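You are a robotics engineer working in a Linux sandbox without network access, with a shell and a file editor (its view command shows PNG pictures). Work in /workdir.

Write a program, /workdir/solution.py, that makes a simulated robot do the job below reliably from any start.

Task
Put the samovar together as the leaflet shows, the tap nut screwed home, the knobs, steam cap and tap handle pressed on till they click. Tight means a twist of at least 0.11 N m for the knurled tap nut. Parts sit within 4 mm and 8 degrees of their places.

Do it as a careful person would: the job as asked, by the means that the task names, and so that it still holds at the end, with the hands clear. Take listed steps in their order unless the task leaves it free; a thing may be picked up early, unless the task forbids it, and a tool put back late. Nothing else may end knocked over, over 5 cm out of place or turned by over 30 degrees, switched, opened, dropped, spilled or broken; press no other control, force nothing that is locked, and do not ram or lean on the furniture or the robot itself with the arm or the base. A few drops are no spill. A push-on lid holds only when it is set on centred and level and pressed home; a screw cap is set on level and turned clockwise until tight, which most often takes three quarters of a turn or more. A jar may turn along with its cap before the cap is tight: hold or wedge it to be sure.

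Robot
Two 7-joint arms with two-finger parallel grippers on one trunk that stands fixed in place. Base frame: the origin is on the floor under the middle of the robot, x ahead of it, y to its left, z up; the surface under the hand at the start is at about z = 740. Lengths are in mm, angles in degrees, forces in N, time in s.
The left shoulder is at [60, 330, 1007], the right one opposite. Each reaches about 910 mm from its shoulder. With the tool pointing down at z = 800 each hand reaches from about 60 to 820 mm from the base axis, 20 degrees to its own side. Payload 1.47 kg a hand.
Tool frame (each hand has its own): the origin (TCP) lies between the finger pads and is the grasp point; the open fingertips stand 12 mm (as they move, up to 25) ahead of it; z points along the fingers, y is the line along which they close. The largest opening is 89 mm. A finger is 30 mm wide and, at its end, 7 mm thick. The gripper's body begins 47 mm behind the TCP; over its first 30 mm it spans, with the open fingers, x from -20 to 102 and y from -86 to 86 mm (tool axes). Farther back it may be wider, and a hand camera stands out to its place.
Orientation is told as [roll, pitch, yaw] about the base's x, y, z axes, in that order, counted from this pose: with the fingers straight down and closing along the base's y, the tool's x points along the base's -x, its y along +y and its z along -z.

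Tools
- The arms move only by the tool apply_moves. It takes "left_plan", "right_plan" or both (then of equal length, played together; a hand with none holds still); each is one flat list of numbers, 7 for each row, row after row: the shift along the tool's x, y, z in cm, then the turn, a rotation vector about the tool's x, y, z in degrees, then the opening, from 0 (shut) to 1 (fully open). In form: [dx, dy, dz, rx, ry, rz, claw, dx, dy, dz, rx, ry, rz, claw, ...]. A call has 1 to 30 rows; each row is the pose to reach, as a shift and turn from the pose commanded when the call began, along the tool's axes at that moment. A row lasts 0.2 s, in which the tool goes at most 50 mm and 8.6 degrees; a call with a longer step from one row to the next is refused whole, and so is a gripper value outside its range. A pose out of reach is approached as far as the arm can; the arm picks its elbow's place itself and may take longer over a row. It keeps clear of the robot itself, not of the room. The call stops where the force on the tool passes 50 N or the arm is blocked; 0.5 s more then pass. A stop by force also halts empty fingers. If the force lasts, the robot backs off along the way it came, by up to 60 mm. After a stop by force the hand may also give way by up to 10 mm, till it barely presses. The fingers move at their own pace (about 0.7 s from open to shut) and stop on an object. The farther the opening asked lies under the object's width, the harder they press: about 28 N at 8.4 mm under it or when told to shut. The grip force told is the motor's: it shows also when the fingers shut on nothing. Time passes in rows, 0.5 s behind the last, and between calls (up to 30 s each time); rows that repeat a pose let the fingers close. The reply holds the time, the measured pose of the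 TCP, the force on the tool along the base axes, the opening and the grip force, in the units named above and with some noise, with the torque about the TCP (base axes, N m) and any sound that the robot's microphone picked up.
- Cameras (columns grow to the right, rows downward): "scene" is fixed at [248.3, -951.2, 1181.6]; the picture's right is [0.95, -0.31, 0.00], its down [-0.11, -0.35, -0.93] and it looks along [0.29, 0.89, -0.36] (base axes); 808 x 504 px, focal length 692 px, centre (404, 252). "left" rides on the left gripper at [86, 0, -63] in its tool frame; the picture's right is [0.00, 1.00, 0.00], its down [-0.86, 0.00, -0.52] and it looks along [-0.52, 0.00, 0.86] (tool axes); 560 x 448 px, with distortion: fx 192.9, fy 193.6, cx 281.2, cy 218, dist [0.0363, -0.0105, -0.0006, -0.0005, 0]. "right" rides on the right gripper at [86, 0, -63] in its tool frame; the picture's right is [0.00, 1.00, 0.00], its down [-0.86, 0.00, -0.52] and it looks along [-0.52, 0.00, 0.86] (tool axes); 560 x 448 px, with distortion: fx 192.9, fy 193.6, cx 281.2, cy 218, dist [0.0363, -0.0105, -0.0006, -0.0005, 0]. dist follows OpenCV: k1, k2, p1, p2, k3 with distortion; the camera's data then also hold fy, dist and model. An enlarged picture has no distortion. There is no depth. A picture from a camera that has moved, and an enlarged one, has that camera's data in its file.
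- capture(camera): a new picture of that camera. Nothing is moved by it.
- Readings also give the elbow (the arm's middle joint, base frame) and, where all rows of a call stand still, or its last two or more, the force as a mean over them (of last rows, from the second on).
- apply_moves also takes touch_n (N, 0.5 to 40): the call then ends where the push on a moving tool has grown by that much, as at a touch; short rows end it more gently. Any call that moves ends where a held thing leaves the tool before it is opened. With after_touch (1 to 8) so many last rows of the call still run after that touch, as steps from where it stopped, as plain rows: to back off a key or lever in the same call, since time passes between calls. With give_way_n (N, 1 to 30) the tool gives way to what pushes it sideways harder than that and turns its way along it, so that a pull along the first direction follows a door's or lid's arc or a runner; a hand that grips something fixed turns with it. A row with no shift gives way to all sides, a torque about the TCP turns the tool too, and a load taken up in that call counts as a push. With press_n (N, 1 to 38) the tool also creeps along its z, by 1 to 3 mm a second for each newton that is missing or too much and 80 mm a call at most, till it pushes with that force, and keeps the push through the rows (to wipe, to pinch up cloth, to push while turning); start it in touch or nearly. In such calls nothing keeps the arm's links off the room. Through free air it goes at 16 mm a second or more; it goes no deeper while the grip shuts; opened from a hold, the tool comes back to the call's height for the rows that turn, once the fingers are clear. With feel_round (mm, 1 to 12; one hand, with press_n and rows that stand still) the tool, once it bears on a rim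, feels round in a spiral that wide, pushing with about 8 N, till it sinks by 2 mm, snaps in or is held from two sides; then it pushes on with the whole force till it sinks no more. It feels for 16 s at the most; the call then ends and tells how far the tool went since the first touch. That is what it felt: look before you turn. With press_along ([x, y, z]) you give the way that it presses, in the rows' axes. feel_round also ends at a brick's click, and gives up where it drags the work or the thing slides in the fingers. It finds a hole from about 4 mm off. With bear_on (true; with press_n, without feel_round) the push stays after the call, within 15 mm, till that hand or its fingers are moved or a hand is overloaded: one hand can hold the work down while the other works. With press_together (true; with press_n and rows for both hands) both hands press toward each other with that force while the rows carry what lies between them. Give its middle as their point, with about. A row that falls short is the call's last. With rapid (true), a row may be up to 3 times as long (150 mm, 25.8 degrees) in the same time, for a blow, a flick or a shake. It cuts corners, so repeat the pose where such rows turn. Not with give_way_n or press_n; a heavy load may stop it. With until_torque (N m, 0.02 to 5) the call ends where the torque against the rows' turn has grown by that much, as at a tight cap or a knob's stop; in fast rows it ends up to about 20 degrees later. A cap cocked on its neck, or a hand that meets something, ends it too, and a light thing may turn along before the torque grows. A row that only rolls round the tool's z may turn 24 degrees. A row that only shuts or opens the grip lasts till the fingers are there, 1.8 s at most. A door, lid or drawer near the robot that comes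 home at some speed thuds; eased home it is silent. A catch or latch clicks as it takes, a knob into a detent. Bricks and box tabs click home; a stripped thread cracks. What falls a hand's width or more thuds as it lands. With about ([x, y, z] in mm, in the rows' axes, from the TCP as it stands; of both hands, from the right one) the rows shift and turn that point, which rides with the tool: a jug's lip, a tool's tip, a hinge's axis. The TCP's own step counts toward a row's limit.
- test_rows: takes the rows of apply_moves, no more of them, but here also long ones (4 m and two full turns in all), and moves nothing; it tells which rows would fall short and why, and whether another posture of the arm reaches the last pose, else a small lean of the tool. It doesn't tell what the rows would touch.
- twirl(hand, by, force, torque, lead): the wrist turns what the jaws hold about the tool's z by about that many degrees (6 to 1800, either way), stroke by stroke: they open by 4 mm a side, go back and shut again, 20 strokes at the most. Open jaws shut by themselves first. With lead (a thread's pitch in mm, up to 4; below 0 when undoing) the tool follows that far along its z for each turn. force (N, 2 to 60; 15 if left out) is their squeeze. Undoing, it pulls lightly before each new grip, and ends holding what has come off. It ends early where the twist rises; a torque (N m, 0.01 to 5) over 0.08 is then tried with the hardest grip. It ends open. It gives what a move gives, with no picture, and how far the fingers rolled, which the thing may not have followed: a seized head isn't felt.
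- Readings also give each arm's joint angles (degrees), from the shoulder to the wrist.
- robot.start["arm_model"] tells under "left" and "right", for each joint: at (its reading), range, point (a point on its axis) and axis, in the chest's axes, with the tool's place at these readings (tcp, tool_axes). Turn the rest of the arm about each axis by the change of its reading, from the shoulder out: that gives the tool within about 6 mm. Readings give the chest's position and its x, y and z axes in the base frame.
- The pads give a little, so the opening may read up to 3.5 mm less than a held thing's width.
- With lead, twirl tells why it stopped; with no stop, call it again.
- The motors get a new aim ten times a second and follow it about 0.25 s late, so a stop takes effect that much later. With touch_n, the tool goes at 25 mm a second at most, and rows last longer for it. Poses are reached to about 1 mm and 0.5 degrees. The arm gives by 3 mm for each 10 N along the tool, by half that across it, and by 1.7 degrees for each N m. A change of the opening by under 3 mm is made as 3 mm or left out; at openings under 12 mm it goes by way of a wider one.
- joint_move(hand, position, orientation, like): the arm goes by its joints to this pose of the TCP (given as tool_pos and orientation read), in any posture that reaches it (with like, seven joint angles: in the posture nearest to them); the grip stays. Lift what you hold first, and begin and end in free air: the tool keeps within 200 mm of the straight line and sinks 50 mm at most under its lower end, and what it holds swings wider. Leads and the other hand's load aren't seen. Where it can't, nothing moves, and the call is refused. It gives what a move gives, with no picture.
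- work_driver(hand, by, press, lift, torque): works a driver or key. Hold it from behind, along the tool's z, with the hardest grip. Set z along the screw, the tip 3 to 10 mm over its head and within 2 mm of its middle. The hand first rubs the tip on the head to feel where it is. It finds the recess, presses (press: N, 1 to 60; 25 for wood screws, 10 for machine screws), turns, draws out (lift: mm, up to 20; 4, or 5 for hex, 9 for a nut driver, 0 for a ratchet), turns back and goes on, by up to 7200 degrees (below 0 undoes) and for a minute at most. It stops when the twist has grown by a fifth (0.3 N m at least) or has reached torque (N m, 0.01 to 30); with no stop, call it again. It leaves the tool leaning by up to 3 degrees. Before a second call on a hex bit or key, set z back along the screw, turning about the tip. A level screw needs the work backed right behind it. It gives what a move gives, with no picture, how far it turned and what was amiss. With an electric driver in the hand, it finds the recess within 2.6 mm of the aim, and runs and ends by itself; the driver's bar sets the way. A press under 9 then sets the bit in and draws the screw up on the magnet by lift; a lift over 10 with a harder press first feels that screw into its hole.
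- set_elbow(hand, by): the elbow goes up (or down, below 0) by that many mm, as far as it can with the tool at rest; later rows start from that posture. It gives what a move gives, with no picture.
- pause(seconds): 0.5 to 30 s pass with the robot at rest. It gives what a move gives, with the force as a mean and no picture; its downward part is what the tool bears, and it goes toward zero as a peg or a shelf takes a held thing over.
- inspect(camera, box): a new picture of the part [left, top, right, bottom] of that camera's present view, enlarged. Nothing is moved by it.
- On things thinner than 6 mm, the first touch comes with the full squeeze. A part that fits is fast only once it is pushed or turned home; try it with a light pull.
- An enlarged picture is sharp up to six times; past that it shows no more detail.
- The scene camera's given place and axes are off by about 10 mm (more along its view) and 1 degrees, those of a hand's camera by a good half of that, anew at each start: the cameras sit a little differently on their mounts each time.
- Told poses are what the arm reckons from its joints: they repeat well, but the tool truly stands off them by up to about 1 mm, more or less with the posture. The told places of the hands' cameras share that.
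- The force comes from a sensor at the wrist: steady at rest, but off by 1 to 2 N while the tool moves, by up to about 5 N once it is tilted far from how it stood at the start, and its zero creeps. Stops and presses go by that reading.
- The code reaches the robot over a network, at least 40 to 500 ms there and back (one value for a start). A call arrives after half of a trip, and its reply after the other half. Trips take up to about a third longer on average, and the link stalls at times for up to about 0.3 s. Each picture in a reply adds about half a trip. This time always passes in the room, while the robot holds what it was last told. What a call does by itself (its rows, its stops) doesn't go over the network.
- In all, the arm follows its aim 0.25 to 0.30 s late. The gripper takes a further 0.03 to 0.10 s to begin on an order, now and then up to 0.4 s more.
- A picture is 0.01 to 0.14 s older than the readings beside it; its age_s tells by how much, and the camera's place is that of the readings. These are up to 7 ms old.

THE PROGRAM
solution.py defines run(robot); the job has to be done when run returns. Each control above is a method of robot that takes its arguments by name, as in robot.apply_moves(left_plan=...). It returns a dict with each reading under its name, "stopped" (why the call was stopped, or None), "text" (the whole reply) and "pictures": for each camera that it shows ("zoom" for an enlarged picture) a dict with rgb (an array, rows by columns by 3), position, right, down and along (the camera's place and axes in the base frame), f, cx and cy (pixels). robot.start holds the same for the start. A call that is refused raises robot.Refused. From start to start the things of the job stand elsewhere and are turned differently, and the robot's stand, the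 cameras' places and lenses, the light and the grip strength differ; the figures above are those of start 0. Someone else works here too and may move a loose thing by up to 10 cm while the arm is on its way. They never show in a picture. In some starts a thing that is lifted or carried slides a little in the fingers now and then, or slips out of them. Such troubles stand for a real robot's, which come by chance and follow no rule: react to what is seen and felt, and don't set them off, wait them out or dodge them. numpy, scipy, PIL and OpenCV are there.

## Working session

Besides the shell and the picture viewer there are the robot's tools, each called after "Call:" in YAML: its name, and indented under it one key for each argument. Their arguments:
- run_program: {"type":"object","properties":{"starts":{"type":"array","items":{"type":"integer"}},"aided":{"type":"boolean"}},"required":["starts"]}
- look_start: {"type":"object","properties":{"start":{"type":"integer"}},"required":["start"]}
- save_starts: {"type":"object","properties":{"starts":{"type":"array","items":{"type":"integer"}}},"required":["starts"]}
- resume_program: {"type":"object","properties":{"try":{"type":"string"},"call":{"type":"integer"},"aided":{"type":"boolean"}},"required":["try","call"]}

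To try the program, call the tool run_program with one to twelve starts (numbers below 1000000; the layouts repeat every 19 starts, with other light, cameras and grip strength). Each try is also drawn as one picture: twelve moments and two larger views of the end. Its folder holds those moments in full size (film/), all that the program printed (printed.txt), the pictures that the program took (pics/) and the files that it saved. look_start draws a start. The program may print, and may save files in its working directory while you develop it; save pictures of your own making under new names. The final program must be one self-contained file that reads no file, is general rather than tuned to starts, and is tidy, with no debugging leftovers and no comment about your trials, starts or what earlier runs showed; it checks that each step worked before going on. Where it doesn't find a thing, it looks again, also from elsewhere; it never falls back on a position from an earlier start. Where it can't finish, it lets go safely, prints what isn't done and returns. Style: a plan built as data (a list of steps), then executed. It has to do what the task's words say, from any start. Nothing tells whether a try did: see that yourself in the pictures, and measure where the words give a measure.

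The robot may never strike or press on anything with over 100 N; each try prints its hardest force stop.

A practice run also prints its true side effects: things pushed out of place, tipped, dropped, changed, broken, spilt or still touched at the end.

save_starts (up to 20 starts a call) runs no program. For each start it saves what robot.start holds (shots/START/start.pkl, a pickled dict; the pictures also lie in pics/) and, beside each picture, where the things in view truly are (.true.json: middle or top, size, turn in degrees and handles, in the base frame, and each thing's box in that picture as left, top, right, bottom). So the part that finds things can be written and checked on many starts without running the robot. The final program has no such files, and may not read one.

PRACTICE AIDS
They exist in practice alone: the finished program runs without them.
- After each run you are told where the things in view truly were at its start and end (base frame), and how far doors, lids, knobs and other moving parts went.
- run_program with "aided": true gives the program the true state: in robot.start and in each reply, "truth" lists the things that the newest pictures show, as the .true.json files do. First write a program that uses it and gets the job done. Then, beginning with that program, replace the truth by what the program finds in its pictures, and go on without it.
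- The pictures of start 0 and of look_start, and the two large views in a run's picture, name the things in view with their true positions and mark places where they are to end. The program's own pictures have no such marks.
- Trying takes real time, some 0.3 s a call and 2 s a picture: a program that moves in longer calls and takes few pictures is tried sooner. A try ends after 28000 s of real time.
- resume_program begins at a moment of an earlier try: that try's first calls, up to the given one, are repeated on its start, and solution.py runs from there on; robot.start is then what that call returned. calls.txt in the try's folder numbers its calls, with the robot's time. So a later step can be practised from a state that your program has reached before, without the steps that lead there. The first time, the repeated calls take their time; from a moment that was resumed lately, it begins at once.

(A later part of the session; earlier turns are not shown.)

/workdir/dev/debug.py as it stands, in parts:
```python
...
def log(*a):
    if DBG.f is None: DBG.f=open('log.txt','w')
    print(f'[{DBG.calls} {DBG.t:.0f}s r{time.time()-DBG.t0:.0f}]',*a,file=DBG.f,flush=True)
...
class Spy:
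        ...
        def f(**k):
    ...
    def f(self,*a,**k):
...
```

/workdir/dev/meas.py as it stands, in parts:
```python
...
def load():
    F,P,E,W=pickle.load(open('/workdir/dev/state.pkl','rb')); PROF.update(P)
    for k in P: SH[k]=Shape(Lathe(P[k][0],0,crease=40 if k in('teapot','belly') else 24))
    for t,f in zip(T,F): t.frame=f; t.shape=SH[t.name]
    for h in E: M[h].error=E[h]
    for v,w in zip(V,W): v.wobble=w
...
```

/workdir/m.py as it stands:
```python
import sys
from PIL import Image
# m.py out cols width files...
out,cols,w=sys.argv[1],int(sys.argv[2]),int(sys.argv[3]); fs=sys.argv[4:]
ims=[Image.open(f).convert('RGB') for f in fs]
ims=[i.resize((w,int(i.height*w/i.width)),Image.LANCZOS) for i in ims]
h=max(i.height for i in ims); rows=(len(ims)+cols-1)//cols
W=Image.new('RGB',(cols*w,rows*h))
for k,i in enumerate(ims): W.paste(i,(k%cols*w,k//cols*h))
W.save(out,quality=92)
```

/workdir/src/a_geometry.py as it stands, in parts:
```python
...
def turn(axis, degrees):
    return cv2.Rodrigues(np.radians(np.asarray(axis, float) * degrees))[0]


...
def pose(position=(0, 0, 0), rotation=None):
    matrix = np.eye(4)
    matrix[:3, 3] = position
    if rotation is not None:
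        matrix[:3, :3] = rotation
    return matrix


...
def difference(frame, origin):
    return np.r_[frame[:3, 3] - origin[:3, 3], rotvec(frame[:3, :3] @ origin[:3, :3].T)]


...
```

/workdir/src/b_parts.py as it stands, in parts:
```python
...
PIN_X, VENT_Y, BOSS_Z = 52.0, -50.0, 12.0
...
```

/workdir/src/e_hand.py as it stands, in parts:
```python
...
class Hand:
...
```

```bash
cd /workdir; W=150 ./lg 015_start52 645 697 "see|search" | grep -B4 -A1 -E "left the" | cut -c1-150;  W=140 ./lg 015_start55 210 217; cat > dev/drops.py <<'EOF'
# carries: each grasp..release with the widths seen
import pickle,sys,numpy as np
for d in sys.argv[1:]:
    start,rec=pickle.load(open(f'/workdir/runs/{d}/rec.pkl','rb')); cur={}; n=0; out=[]
    for c,nm,k,r in rec:
        if nm!='apply_moves': continue
        s='left' if 'left_plan' in k else 'right'; w=r[s+'_gripper_width']; shut=k[s+'_plan'][-1]==0
        if shut and s not in cur and w>2: cur[s]=(c,r['t'],w,np.array(r[s+'_tool_pos'])); n+=1
        elif s in cur and not shut: del cur[s]
        elif s in cur and abs(w-cur[s][2])>0.7:
            out.append(f'#{n} c{c} t{r["t"]:.0f} +{r["t"]-cur[s][1]:.1f}s {cur[s][2]}>{w} d{np.linalg.norm(r[s+"_tool_pos"]-cur[s][3]):.0f}'); cur[s]=(*cur[s][:2],w,cur[s][3])
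    print(d,n,'; '.join(out))
EOF
python3 dev/drops.py $(cd runs; ls -d 01[45]*)
```

```text
[210] r 3 t8.0 [364.3,-181.2,771.1] [0.2,-0.5,-179.9] F [0.2,-0.3,0.3] w 40.0 0.1 j7 -24.7 
[211] r 1 [364.2,-180.9,772.2] [0.2,-0.6,-179.8] F [0.6,0.8,1.9] w 18.0 27.7 j7 -24.6 
[212] see pick grip 0.67 [-1.37 -0.27 0.14 0. 0.16 -0.41] at [330.83 -181.21 753.43] lean 90.4 err (([-3.17,-0.46,-0.78]),1,-90.0)
[213] r 2 [363.7,-181.5,786.5] [0.3,-0.7,-179.9] F [0.2,-0.1,-0.4] w 18.0 28.5 j7 -23.5 
[214] r 15 [414.8,86.8,915.3] [0.1,0.0,-92.7] F [0.4,-0.3,-0.3] w 17.7 28.6 j7 -68.9 
[215] r 3 t8.0 [414.7,87.2,910.3] [0.3,-0.4,-92.7] F [0.4,-0.2,-0.1] w 17.7 27.3 j7 -68.8 
[216] see follow_slide grip 0.76 [0.05 0.17 0.75 -0.05 0. 0.06] at [412.68 54.21 892.46] lean 90.2 err (([-0.54,-2.84,-1.66]),8,-3.0)
[216] see see_base body 0.67 [-1.82 -0.27 0. 0. 0. 0.] at [516.5 79.22 740.] lean 0.0 err (([-1.7 ,-1.69,0.]),0,-2.0)
[217] r 3 [412.5,85.8,908.1] [0.3,-0.4,-92.7] F [0.1,-0.3,-0.2] w 17.7 27.4 j7 -68.9 
014_start20 20 
014_start21 24 #16 c178 t360 +1.5s 31.2>0.0 d14; #18 c235 t453 +2.7s 5.5>0.0 d110; #19 c274 t526 +5.9s 31.6>0.0 d51
014_start22 23 
014_start31 32 
015_start38 37 
015_start39 34 #22 c348 t731 +30.3s 61.6>58.0 d366
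015_start40 30 
015_start41 30 
015_start42 0 
015_start46 30 
015_start47 25 #25 c347 t672 +8.1s 16.8>0.0 d101
015_start48 34 
015_start52 49 #37 c674 t1413 +4.2s 51.9>0.0 d253; #39 c737 t1563 +7.4s 51.3>43.2 d44; #41 c778 t1653 +5.3s 52.8>0.0 d67; #44 c1031 t2172 +2.1s 52.8>44.4 d15
015_start55 22 #22 c278 t512 +5.5s 51.6>50.8 d409; #22 c280 t514 +7.1s 50.8>0.0 d407
```

```bash
cd /workdir
grep -E "state (lid|steam)" runs/015_start38/log.txt runs/015_start47/log.txt | cut -c1-80; W=165 ./lg 015_start47 283 312 | sed -E 's/ j7 [-0-9.]+//' | head -34
```

```text
runs/015_start38/log.txt:[346 634s r1074] == state lid
runs/015_start38/log.txt:[363 664s r1109] == state steam cap
runs/015_start47/log.txt:[293 572s r1011] == state lid
runs/015_start47/log.txt:[310 600s r1044] == state steam cap
[283] r 3 t8.0 [586.2,-134.8,834.0] [0.2,0.4,-97.6] F [1.2,0.1,0.4] w 34.5 0.1 
[284] r 1 [586.2,-134.9,834.1] [0.2,0.4,-97.6] F [1.2,0.0,0.6] w 12.8 27.8 
[285] see pick basket 0.81 [0.7 0.08 0. 0.01 -0.01 -0.] at [587.05 -135.03 744.] lean 0.0 err (([1.05,-0.05,0.]),0,152.0)
[286] r 2 [586.2,-134.9,848.7] [0.2,0.4,-97.6] F [1.0,0.2,-0.2] w 12.8 28.0 
[287] r 13 [457.7,29.0,1036.1] [-0.1,0.4,-77.7] F [1.2,0.1,-0.3] w 12.8 27.8 
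[288] see follow_slide basket 0.76 [-0.16 0.43 0.44 0.19 0.09 -0.] at [457.9 29.23 946.03] lean 0.4 err (([0.16,1.12,0.03]),0,172.0)
[288] see see_base fire tube 0.83 [0.72 0.7 -0. -0. 0. -0.] at [458.51 28.41 792.] lean 0.0 err (([0.51,0.41,-0.]),0,129.0)
[289] r 3 [457.4,29.3,1033.3] [0.2,0.0,-77.7] F [1.0,0.2,-0.1] w 12.8 28.5 
[290] r 19 t3.0 [457.7,29.8,960.3] [0.1,0.0,-77.7] F [1.1,-0.3,1.0] w 12.8 27.6 TOUCH19
[290] set basket proud 0.09
[291] r 1 [457.7,29.8,960.2] [0.1,0.0,-77.7] F [1.1,0.1,0.5] w 24.1 0.1 
[292] r 3 [457.6,29.9,990.2] [0.2,0.0,-77.7] F [1.3,0.2,0.5] w 24.1 0.1 
[293] see check basket 0.71 [-0.1 1.66 0.05 0.71 0.2 -0.] at [458.41 30.07 870.04] lean 0.7 err (([0.55,0.6 ,0.04]),0,172.0)
[293] == state lid
[293] plan lid left cost 1.4 tilt 0>0 open 74 to [458.51 28.41 884.]
[294] r 21 [331.6,-486.0,1075.1] [-0.1,0.0,-149.6] F [1.5,0.1,0.4] w 24.1 0.0 
[295] l 10 [398.5,440.0,818.3] [0.0,-0.1,-44.9] F [0.0,-0.5,-0.1] w 73.9 0.1 
[296] l 3 t8.0 [397.6,441.4,805.4] [0.0,-0.1,-44.8] F [-0.1,-0.4,0.0] w 73.9 0.1 
[297] see pick lid 0.7 [0.15 -0.51 0.02 -0.02 -0.01 -0.17] at [398.31 440.37 744.02] lean 0.0 err (([0.31,0.38,0.02]),0,-90.0)
[298] l 3 t8.0 [398.3,440.4,784.5] [-0.1,0.4,-44.8] F [0.1,-0.2,-0.3] w 73.9 0.0 
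[299] l 1 [398.2,440.4,784.6] [0.0,0.3,-44.8] F [-0.8,-0.9,2.3] w 51.9 28.0 
[300] see pick lid 0.72 [-0.09 -0.12 0.02 0. -0. -0.14] at [398.18 440.21 744.04] lean 0.0 err (([0.18,0.22,0.04]),0,-90.0)
[301] l 2 [397.6,440.5,800.0] [-0.1,0.4,-44.8] F [0.2,0.0,-2.7] w 51.9 27.7 
[302] l 19 [376.7,79.0,995.4] [0.3,0.2,-122.5] F [0.0,0.0,-2.2] w 51.9 27.7 
[303] see see_base body 0.71 [-0.28 -0.34 -0. 0. -0. -0.] at [458.23 28.07 740.] lean 0.0 err (([1.66,0.81,0.]),0,-167.0)
[304] l 8 [458.9,28.5,993.7] [-0.1,0.6,-122.2] F [-0.4,-0.2,-2.2] w 51.9 28.1 
[305] see follow_slide lid 0.76 [0.04 0.03 0.15 -0.08 0.01 -0.] at [458.55 28.38 953.39] lean 0.2 err (([0.55,0.33,0.39]),0,-167.0)
[306] l 3 [458.4,28.0,991.9] [-0.1,0.6,-122.2] F [-0.2,-0.1,-2.3] w 51.9 27.7 
[307] l 17 t3.0 [457.6,28.1,924.4] [-0.1,0.6,-122.2] F [0.0,-0.3,-1.8] w 51.9 27.6 TOUCH17
[307] set lid proud -0.15
[308] l 1 [457.7,28.1,924.5] [-0.1,0.6,-122.2] F [0.1,-0.4,-0.1] w 62.3 0.0 
[309] l 3 [457.8,28.3,954.3] [-0.1,0.6,-122.2] F [0.0,-0.3,-0.3] w 62.3 0.1 
[310] see check lid 0.8 [-0.34 0.15 0.02 0.05 -0.07 0.34] at [457.89 28.21 884.02] lean 0.1 err (([0.87,0.2 ,0.02]),0,-167.0)
[310] == state steam cap
```

```bash
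cd /workdir; W=150 ./lg 015_start47 310 352 | sed -E 's/ j7 [-0-9.]+//; s/ err.*//' | grep -v "see pick\|state" | tail -n +3 | head -40; cd runs/015_start47; python3 ../../m.py ../../v/a.jpg 4 360 $(ls o31[1-9]_*.jpg o32[0-9]_*.jpg o33*.jpg | head -8)
```

```text
[311] l 17 [343.0,-307.0,806.6] [-0.2,-0.3,-178.0] F [0.0,0.0,-0.3] w 38.3 0.0 
[312] l 3 t8.0 [343.6,-307.0,796.4] [0.2,0.1,-178.0] F [0.0,-0.2,-0.2] w 38.3 0.1 
[314] l 3 t8.0 [344.5,-305.9,772.0] [0.2,0.1,-178.0] F [-0.2,-0.1,-0.2] w 38.3 0.1 
[315] l 1 [344.4,-305.9,772.1] [0.2,0.1,-178.1] F [-0.2,0.0,-0.2] w 16.8 27.5 
[317] l 2 [344.9,-306.7,787.1] [0.2,0.1,-178.0] F [-0.3,-0.1,-0.3] w 16.8 27.9 
[318] l 21 [448.4,76.4,984.8] [-0.1,0.2,-92.5] F [0.0,-0.3,-0.5] w 16.8 27.9 
[319] l 3 t8.0 [447.2,76.1,945.2] [-0.1,0.2,-93.0] F [-0.1,-0.4,-0.1] w 16.8 27.6 
[320] see follow_slide steam cap 0.97 [0.04 -0.07 -0.04 -0.04 0. -0.01] at [446.87 76.39 916.96] lean 0.2
[320] see see_base lid 0.81 [-0.38 -0.14 -0. -0. -0. 0.52] at [457.85 27.93 884.] lean 0.0
[321] l 3 [447.3,76.0,941.9] [-0.1,0.2,-93.0] F [-0.3,0.0,0.0] w 16.8 27.6 
[322] l 5 t3.0 [447.0,75.9,931.1] [-0.1,0.2,-93.0] F [0.0,-0.4,-0.3] w 16.8 27.8 TOUCH4
[323] l 3 t8.0 [447.6,75.5,930.1] [0.0,0.2,-93.0] F [-0.2,0.3,-1.6] w 16.8 27.6 heard: snap|TOUCH3
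[324] see follow_slide steam cap 0.89 [0.05 0.43 0.33 2.73 -0.13 -0.01] at [447.4 76.75 902.67] lean 2.8
[325] l 4 {'press_n': 6.0,'press_along': '.','feel_round': 3.5} [440.4,75.9,924.7] [0.6,-0.2,-93.0] F [-1.3,-11.7,4.9] w 16.8 28.0 the left t
[325] set steam cap proud -0.31
[326] l 1 [440.3,75.9,924.5] [0.6,-0.1,-93.1] F [0.0,-0.2,-0.1] w 27.5 0.0 
[327] l 3 [441.5,83.2,950.2] [0.2,0.1,-92.5] F [0.0,-0.2,-0.3] w 27.5 0.0 
[328] see check steam cap 0.37 [-2.71 1.27 -0. 0.01 0.01 0.] at [443.98 77.93 897.] lean 0.0
[329] l 5 [435.3,28.5,980.5] [-0.1,10.1,-103.2] F [0.1,-0.2,0.0] w 88.7 0.0 
[330] l 3 t8.0 [435.9,28.1,977.6] [-0.1,10.0,-103.2] F [0.1,-0.3,0.1] w 88.7 0.1 
[332] l 17 [404.8,103.6,975.3] [-0.2,10.2,146.4] F [-0.2,-0.6,-0.2] w 88.7 0.1 
[334] l 16 [486.9,106.8,975.7] [-0.2,10.1,36.7] F [-0.1,-0.3,0.0] w 88.7 0.0 
[335] see study steam cap 0.94 [-5.87 -0.35 1.19 -0.07 -0.29 -2.92] at [440.83 76.32 898.19] lean 0.3
[335] !! trouble in place the steam cap does not sit in its place
[336] l 5 t10.0 [486.9,106.5,996.0] [-0.2,10.1,36.8] F [-0.3,-0.3,-0.1] w 88.7 0.1 
[336] plan steam cap left cost 2.9 tilt 0>-0 open 39 to [446.7 76.67 896.]
[337] l 9 [440.8,76.4,970.9] [0.0,-0.2,84.1] F [0.1,-0.2,-0.2] w 39.1 0.2 
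[338] l 3 t8.0 [440.9,76.4,950.1] [0.1,-0.2,84.1] F [0.0,-0.2,0.0] w 39.1 0.0 
[340] l 3 t8.0 [440.1,75.9,927.0] [0.0,0.5,84.1] F [0.0,-0.2,0.1] w 39.1 0.0 
[341] l 1 [440.2,75.8,927.2] [0.0,0.5,84.1] F [0.3,-0.5,0.4] w 16.8 27.9 
[343] l 2 [439.7,75.3,940.1] [0.1,0.5,84.1] F [0.2,-1.8,-5.1] w 16.8 27.6 
[344] l 4 [447.2,77.7,969.4] [-0.3,0.3,87.9] F [-0.3,-0.8,-3.1] w 16.8 27.4 
[345] l 3 t8.0 [446.8,80.0,949.7] [-0.3,0.4,87.9] F [-1.3,0.4,-1.1] w 16.8 27.8 TOUCH2
[345] !! trouble in place the left hand was TOUCH2
[346] l 5 t10.0 [445.9,79.4,969.3] [-0.3,0.3,87.9] F [-0.2,-0.8,-5.0] w 16.8 28.2 
[347] l 9 [529.6,122.6,916.4] [1.6,2.9,122.4] F [0.0,-0.1,-0.5] w 0.0 20.3 stops so far: 1,the hardest at 50 N|stopped in row 7 (left hand): 
[347] !! trouble in put_by the steam cap slipped out of the fingers
[348] l 13 [549.4,139.7,939.2] [-0.2,9.8,45.8] F [-0.4,-0.2,-0.2] w 88.7 0.0 stops so far: 1,the hardest at 50 N
```

View /workdir/v/a.jpg

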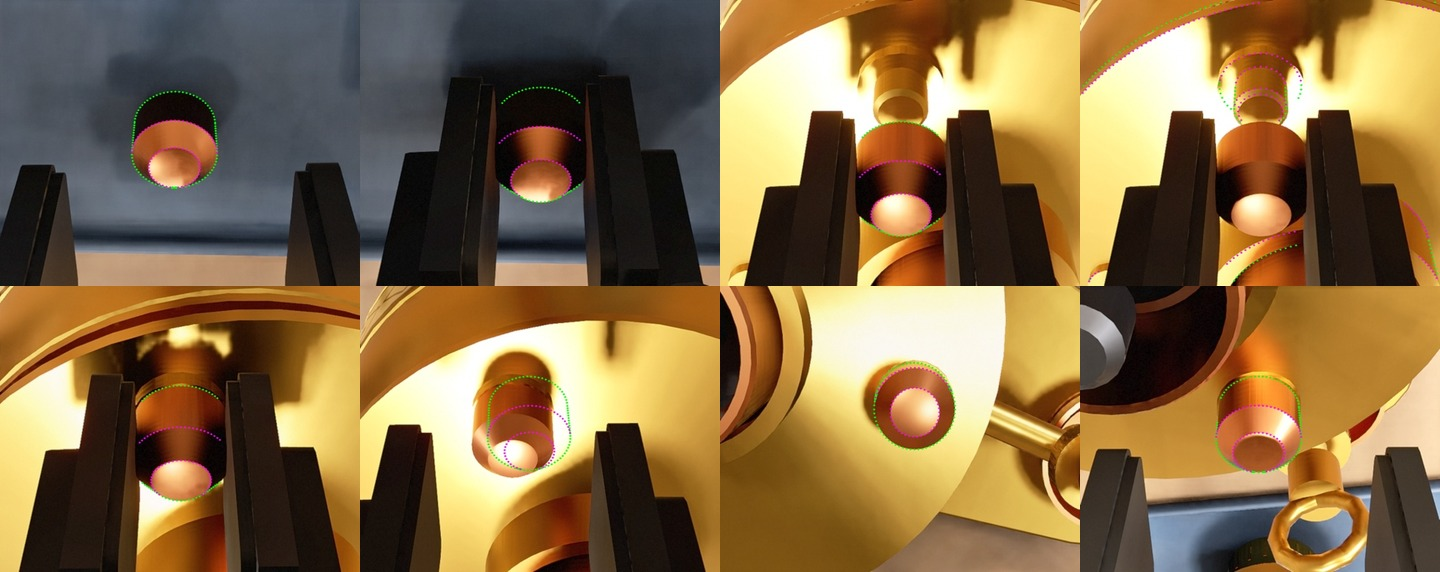

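```bash
cd /workdir; cat > dev/seat.py <<'EOF'
# per step and run: seating events and true motion of the body/lid
import pickle,sys,re,numpy as np,collections
T=collections.defaultdict(list)
for d in sys.argv[1:]:
    L=open(f'/workdir/runs/{d}/log.txt').read().split('\n'); rec=pickle.load(open(f'/workdir/runs/{d}/rec.pkl','rb'))[1]
    B=[(c,np.r_[q['centre'][:2],q['yaw']]) for c,n,k,r in rec for q in r.get('truth') or [] if q['name']=='samovar body']
    at=lambda c:min(B,key=lambda b:abs(b[0]-c-3))[1] if B else np.zeros(3)
    I=[i for i,l in enumerate(L) if '== state' in l]; call=lambda l:int(l[1:].split()[0])
    for k,(a,b) in enumerate(zip(I,I[1:])):
        s=''; on=False
        for l in L[a:b]:
            if 'see_base' in l: on=True
            if on:
                if "'touch_n': 3.0" in l or "'touch_n': 2.5" in l: s+='t'
                if 'feel_round' in l: s+='F'
                if '  set ' in l: s+='(%.1f)'%float(l.split()[-1]); on=False
            if 'snap' in l: s+='*'
            if '!! ' in l: s+='!'; on=False
            if '!  slid' in l: s+='s'
        m=at(call(L[b]))-at(call(L[a])); m[2]=(m[2]+180)%360-180
        T[k,L[a].split('state ')[1]].append(d.split('start')[1]+':'+s[:22]+(' B%.0f'%np.abs(m).max() if np.abs(m).max()>1 else ''))
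for (k,n),v in sorted(T.items()): print(n[:9],'|'.join(v))
EOF
python3 dev/seat.py $(cd runs; ls -d 015* | grep -v 42)
```

```text
drip bowl 38:tF(1.0) B2|39:tF(0.8) B6|40:tF(-0.5)|41:t(1.0) B5|46:t(0.9) B4|47:t(1.0) B2|48:t(0.7) B3|52:t(1.0) B2|55:t(0.8) B2
tap cone 38:t(-0.4)|39:t(0.3)|40:t(0.3)|41:t(-0.0)|46:t(0.3)|47:t(0.3)|48:t(-0.3)|52:t(-0.1)|55:t(0.0)
tap nut 38:t(-0.2)|39:tF(-0.4)|40:t(0.1)|41:t(0.0)|46:t(0.2)|47:t(-0.1)|48:t(-0.3)|52:tF(-0.2)|55:t(-0.5)
tap handl 38:t(-0.4)*|39:tF(0.3)*|40:t(-0.1)*|41:t(-0.2)*|46:t(0.1)*|47:t(0.1)*|48:t(0.1)*|52:tFtFtF!t(1.8)*|55:t(0.3)*
grip 38:t(0.2)|39:tsF(1.8)|40:tF(-0.8)|41:tFtFtF(-1.8)|46:tF(-0.4)|47:t(-1.1)|48:t(-0.2)|52:!tFtF(1.9)|55:t(-2.0)
grip 38:t(-1.5)!t(0.4)|39:!!!tF(-3.5)!tF(1.6)!tF B7|40:tF(-0.2)!tF(-0.5)|41:tF(-1.4)|46:tFtF(-0.6)|47:t(0.2)|48:tF(0.0)|52:t(-0.2)|55:t(0.8)
fire tube 38:t(-0.4)|39:t(0.2)|40:t(0.3)|41:t(-0.5)|46:st(-1.0)|47:t(-0.1)|48:t(0.1)|52:t(0.1)|55:t(-0.3)
basket 38:!t(-0.5)|39:tF(0.1)|40:t(-0.1)|41:t(-0.1)|46:tsF(-1.8)|47:t(0.1)|48:t(-0.0)|52:t(0.1)|55:t(0.1)
lid 38:t(0.1)|39:t(0.3)|40:t(-0.4)|41:t(-0.4)|46:t(0.4)|47:t(-0.1)|48:t(-0.2)|52:t(0.6)|55:!!!!!!!!!!!!
steam cap 38:tsF(1.1)!tFtFtF!tF(1.2|39:tF(1.4)*|40:t(1.2)*|41:t(1.2)*|46:t(1.3)*|47:t*F(-0.3)!!!!!!!!!!!!!|48:t(1.1)*|52:t*F(1.9)
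knob 38:!!!!ss!s!st(-0.2)*|39:t(0.1)*|40:t(0.1)*|41:t(0.3)*|46:t(0.4)*|48:t(0.1)*|52:tFtFstF!t(0.2)*
knob 38:!!!t(-1.4)!!!!!!!!!!!!|39:t(0.6)*|40:t(0.2)*|41:t(0.2)*|46:t(0.3)*|48:!t(0.2)*|52:tF(-0.0)*
crown 39:t(-0.4)|40:t(0.0)|41:t(-0.1)|46:t(0.1)|48:t(-0.2)|52:t(0.5)
teapot 39:t(0.3)|40:t(0.2)|41:t(-0.2)|46:t(0.3)|48:t(-0.1)|52:t(0.1)
strainer 39:t(0.2)|40:t(0.2)|41:t(-0.2)|46:t(0.5)|48:t(0.1)|52:!s!!!s!!!!ssst(0.5)
teapot li 39:tF(-0.9)|40:t(0.1)|41:t(-0.2)|46:t(0.1)|48:!t(-0.3)|52:t(1.7)
```

```bash
cd /workdir; f(){ W=175 ./lg $1 $2 $3 | sed -E 's/ j7 [-0-9.]+//; s/\{.press_n[^}]*\}/FEEL/; s/ w [0-9.]+ [0-9.]+//; s/see ([a-z_]+) ([a-z ]+) ([0-9.]+) \[[^]]*\]/\1 \3/'; }; declare -f f > dev/f.sh; n=$(grep -m1 "set drip" runs/015_start41/log.txt | cut -d' ' -f1 | tr -d '['); f 015_start41 $((n-5)) $((n+3)); n=$(grep -m1 "set drip" runs/015_start39/log.txt | cut -d' ' -f1 | tr -d '['); f 015_start39 $((n-8)) $((n+2)); cd runs/015_start41; python3 ../../m.py ../../v/a.jpg 4 360 $(ls o0*_*.jpg | sort -t_ -k2 -n | grep -E "see_base_body|slide_drip|check_drip" | head -5 | tail -4)
```

```text
[66] r 5 t8.0 [394.4,39.1,792.5] [0.1,-0.4,-50.1] F [-0.1,-0.1,-0.5] 
[67] follow_slide 0.95 at [395.32 38.46 752.79] lean 0.2 err (([0.33,-0.49,-0.71]),0,-103.0)
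[67] see_base 0.87 at [563.02 22.67 740.] lean 0.0 err (([0.24,-0.4 ,-0.]),0,-95.0)
[68] r 4 [419.4,36.4,792.2] [0.6,0.2,-50.5] F [-0.7,0.2,-0.4] 
[69] follow_slide 0.94 at [420.13 36.4 752.64] lean 0.5 err (([0.14,0.28,0.13]),0,-104.0)
[69] see_base 0.79 at [562.88 22.66 740.] lean 0.0 err (([0.1 ,-0.41,0.]),0,-95.0)
[70] r 3 [419.5,35.8,790.0] [0.2,-0.4,-50.5] F [-0.4,-0.2,-0.8] 
[71] r 3 t3.0 [419.9,36.3,785.5] [0.2,-0.4,-50.5] F [-0.6,-0.3,0.2] TOUCH3
[71] set drip bowl proud 1.01
[72] r 1 [419.2,35.8,785.6] [0.2,-0.4,-50.5] F [-0.4,-0.5,0.1] 
[73] r 3 [419.7,35.5,815.3] [0.3,-0.4,-50.5] F [-0.2,-0.2,0.3] 
[74] check 0.95 at [420.81 35.83 745.35] lean 0.1 err (([0.78,-0.16,-1.15]),0,-103.0)
[74] == state tap cone
[74] plan tap cone right cost 0.8 tilt 0>0 open 32 to [445.07 33.46 806.]
[66] r 5 t8.0 [270.8,-7.6,791.2] [0.2,0.1,-145.1] F [-0.3,-0.2,-0.7] 
[67] follow_slide 0.93 at [270.45 -7.67 751.67] lean 0.4 err (([0.39,0.27,-0.83]),0,-56.0)
[67] see_base 0.96 at [432.87 -40.31 740.] lean 0.0 err (([-0.33,-2.08,-0.]),0,-98.0)
[68] r 4 [293.4,-14.8,792.2] [0.6,-0.2,-145.1] F [-0.3,-0.3,-0.8] 
[69] follow_slide 0.93 at [292.99 -15.15 752.89] lean 0.3 err (([0.93,-0.09,0.39]),0,-56.0)
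[69] see_base 0.95 at [433.19 -39.6 740.] lean 0.0 err (([-0.02,-1.37,-0.]),0,-98.0)
[70] r 3 [294.2,-13.6,789.3] [0.2,0.1,-145.1] F [0.1,0.0,-0.8] Tz 0.03 
[71] r 2 t3.0 [295.0,-13.5,788.9] [0.2,0.1,-145.1] F [1.6,-1.0,-0.3] TOUCH2
[72] r 2 t8.0 [293.4,-15.0,786.1] [0.2,0.2,-145.2] F [-0.4,-1.0,-0.7] TOUCH2
[73] follow_slide 0.92 at [293.74 -14.5 746.96] lean 2.5 err (([0.26,0.15,-0.56]),2,-56.0)
[74] r 4 FEEL [293.2,-16.6,784.7] [-0.2,-0.1,-142.5] F [-6.2,-10.4,6.8] Tz -0.39 the right tool went sinc
[74] set drip bowl proud 0.76
[75] r 1 [293.1,-16.7,784.7] [-0.2,-0.1,-142.5] F [-0.1,0.1,-0.4] Tz 0.03 
[76] r 3 [294.5,-11.2,814.4] [0.1,-0.4,-141.5] F [0.0,0.1,-0.7] 
```

View /workdir/v/a.jpg

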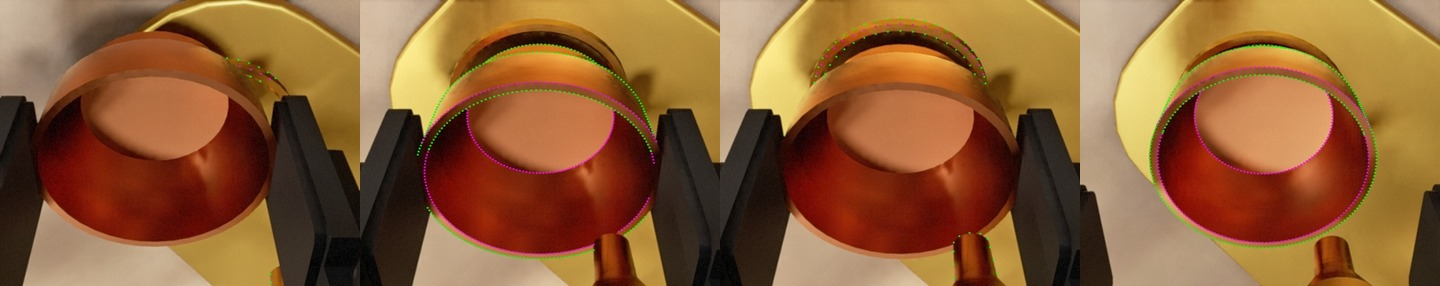

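```bash
cd /workdir
source dev/f.sh; f 015_start41 75 76; python3 - <<'EOF'
exec(open('/workdir/dev/dv.py').read())
class R: Refused=ValueError
R.start,rec=pickle.load(open('/workdir/runs/015_start40/rec.pkl','rb')); h=Hand(R,'right'); E=[]
for c,n,k,r in rec:
    if n=='apply_moves' and 'right_plan' in k:
        T=h.tool; p=np.array(k['right_plan'][-7:]); G=T@pose(p[:3]*10,turn(p[3:6],1)); h.reply=r
        E.append((*difference(h.tool,G)[:2],bool(r['stopped']) or 'press_n' in k,np.linalg.norm(p[:3])*10))
E=np.array(E); ok=E[:,2]==0
for lo,hi in((0,.01),(.01,4),(4,20),(20,999)):
    m=ok&(E[:,3]>=lo)&(E[:,3]<hi); print(lo,hi,m.sum(),E[m,:2].std(0))
V=E[E[:,3]>0.01]; m=(V[1:,2]==0)&(V[:-1,2]==0); print('lag1',np.corrcoef(V[1:][m,:2].ravel(),V[:-1][m,:2].ravel())[0,1])
EOF
```

```text
[75] r 18 [571.0,-354.6,859.4] [-0.1,0.0,-104.5] F [-0.2,-0.2,0.1] 
[76] r 3 t8.0 [569.3,-354.5,828.3] [-0.1,0.0,-104.5] F [-0.1,-0.2,0.0] 
0 0.01 32 [0.52 0.52]
0.01 4 33 [0.41 0.36]
4 20 11 [0.43 0.47]
20 999 32 [0.57 0.38]
lag1 -0.21945705539216256
```

```bash
cd /workdir; python3 - <<'EOF'
exec(open('/workdir/dev/dv.py').read())
class R: Refused=ValueError
E=[]
for s in (38,40,47,48,52):
  R.start,rec=pickle.load(open(f'/workdir/runs/015_start{s}/rec.pkl','rb'))
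  for side in('left','right'):
    h=Hand(R,side)
    for c,n,k,r in rec:
      if n=='apply_moves' and side+'_plan' in k:
        T=h.tool; p=np.array(k[side+'_plan'][-7:]); G=T@pose(p[:3]*10,turn(p[3:6],1)); h.reply=r
        E.append((*difference(h.tool,G),bool(r['stopped']) or 'press_n' in k or 'reach' in r['text'],np.linalg.norm(p[:3])*10,np.linalg.norm(p[3:6]),c,s,'touch_n' in k))
E=np.array(E); ok=(E[:,6]==0)
for lag in (1,2,3):
    m=ok[lag:]&ok[:-lag]; print(lag,[round(np.corrcoef(E[lag:][m,i],E[:-lag][m,i])[0,1],2) for i in range(6)])
for name,m in (('zero',(E[:,7]<.01)&(E[:,8]<.01)),('short',(E[:,7]>.01)&(E[:,7]<8)&(E[:,8]<3)),('touch',E[:,11]>0),('long',E[:,7]>200)): print(name,(m&ok).sum(),E[m&ok,:6].std(0),E[m&ok,:3].mean(0))
m=ok[1:]&ok[:-1]; i=np.flatnonzero((E[:,10]==40)&(E[:,7]<3)&ok)[8:22]; print(E[i][:,[9,0,1,2,3,4,5,8]])
EOF
```

```text
1 [np.float64(-0.0), np.float64(0.0), np.float64(0.03), np.float64(-0.24), np.float64(-0.08), np.float64(0.0)]
2 [np.float64(-0.08), np.float64(-0.19), np.float64(-0.01), np.float64(-0.09), np.float64(-0.03), np.float64(-0.08)]
3 [np.float64(-0.01), np.float64(-0.01), np.float64(-0.06), np.float64(-0.06), np.float64(-0.01), np.float64(-0.01)]
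zero 347 [0.55 0.6  0.46 0.11 0.11 0.11] [-0.08  0.03  0.02]
short 434 [0.5  0.42 1.97 0.15 0.18 0.12] [0.31 0.06 1.4 ]
touch 516 [0.4  0.39 0.71 0.17 0.16 0.16] [-0.01 -0.02  0.1 ]
long 330 [16.72 28.42  1.14  0.21  1.08  2.67] [-0.91 -1.57  0.05]
[[206.     0.07   0.47  -0.71   0.26  -0.25   0.19   1.72]
 [216.     0.1    0.1    0.     0.    -0.    -0.5    0.  ]
 [224.     0.43   0.33   0.25  -0.    -0.    -0.07   0.13]
 [229.    -0.1    0.    -0.1    0.     0.     0.     0.  ]
 [236.    -0.1    0.1    0.     0.09   0.04  -0.     0.  ]
 [242.     0.82   0.28   0.11  -0.36   0.26   0.07   0.11]
 [247.     0.     0.1    0.     0.     0.     0.     0.  ]
 [261.     0.1    0.     0.3   -0.11  -0.08  -0.     0.  ]
 [267.    -0.16   1.11   0.48  -0.15   0.34   0.02   0.39]
 [272.    -0.1    0.    -0.1    0.     0.     0.     0.  ]
 [276.     0.17  -0.72  -0.06  -0.14   0.04   0.27   0.27]
 [279.     0.1   -0.1    0.1    0.     0.     0.     0.  ]
 [287.     0.1    0.     0.1    0.01  -0.1   -0.     0.  ]
 [291.    -0.13   0.13   0.15  -0.01  -0.1    0.2    0.32]]
```

```bash
cd /workdir; source dev/f.sh; for s in 41 46; do n=$(grep -m1 "set grip" runs/015_start$s/log.txt | cut -d' ' -f1 | tr -d '['); a=$(grep -m1 "state grip" runs/015_start$s/log.txt | cut -d' ' -f1 | tr -d '['); f 015_start$s $a $n | grep -A9 -m1 "follow_slide" | cut -c1-110; done;  cd runs; python3 ../m.py ../v/a.jpg 4 380 $(for s in 41 46; do ls 015_start$s/o*follow_slide_grip.jpg | head -2 | while read p; do echo $p; c=$(basename $p | cut -d_ -f1); ls 015_start$s/${c}_*see_base*.jpg 2>/dev/null; done | head -4; done)
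```

```text
[244] follow_slide 0.68 at [536.45 121.85 893.84] lean 91.0 err (([-1.69,-0.07,-0.68]),1,-96.0)
[244] see_base 0.59 at [557.54 20.17 740.] lean 0.0 err (([-1.24,2.1 ,0.]),0,-92.0)
[245] l 3 [568.2,123.7,911.4] [0.0,-1.0,174.3] F [-0.2,0.1,-0.5] 
[246] follow_slide 0.7 at [535.87 126.55 893.69] lean 91.5 err (([-2.28,-0.39,-1.09]),1,-96.0)
[246] see_base 0.59 at [557.69 20.2 740.] lean 0.0 err (([-1.08,2.12,0.]),0,-92.0)
[247] l 3 [568.0,123.7,907.9] [0.3,-0.6,174.3] F [-0.1,0.3,-0.6] 
[248] l 6 t3.0 [568.0,124.0,902.4] [0.3,-0.7,174.3] F [-0.8,0.6,-0.1] TOUCH4
[249] l 4 t8.0 [567.9,123.6,902.5] [0.3,-0.7,174.2] F [-0.7,-0.2,-0.2] TOUCH3
[250] follow_slide 0.64 at [536.19 126.69 884.58] lean 91.3 err (([-1.96,-0.23,-1.13]),1,-96.0)
[251] l 4 FEEL [565.2,124.4,896.6] [0.2,-0.9,174.5] F [-0.4,0.2,0.2] the left tool went since the first tou
[240] follow_slide 0.77 at [442.6 -118.69 891.7] lean 90.0 err (([-2.43,0.67,-0.28]),1,-87.0)
[240] see_base 0.58 at [469.42 -9.37 740.] lean 0.0 err (([-0.66,2.46,-0.]),0,91.0)
[241] r 3 [473.6,-112.8,911.2] [-0.2,-0.4,-176.6] F [-0.2,-0.1,-0.1] 
[242] follow_slide 0.77 at [442.88 -114.11 892.83] lean 90.0 err (([-2.17,0.53,-0.18]),1,-87.0)
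[242] see_base 0.65 at [469.83 -9.17 740.] lean 0.0 err (([-0.24,2.65,-0.]),0,91.0)
[243] r 3 [473.7,-113.0,907.7] [-0.1,-0.4,-176.6] F [0.0,-0.2,-0.5] 
[244] r 6 t3.0 [473.4,-112.2,898.1] [-0.1,-0.4,-176.6] F [-0.9,0.8,0.0] TOUCH4
[245] r 3 t8.0 [473.4,-112.2,897.1] [-0.2,-0.4,-176.6] F [0.2,0.0,0.0] TOUCH3
[246] follow_slide 0.7 at [443.04 -113.72 876.15] lean 86.0 err (([-2.08,-0.13,-1.67]),2,-87.0)
[247] r 4 FEEL [471.6,-113.0,888.3] [0.4,-1.1,-178.9] F [-0.2,-0.6,0.1] the right tool went since the firs
```

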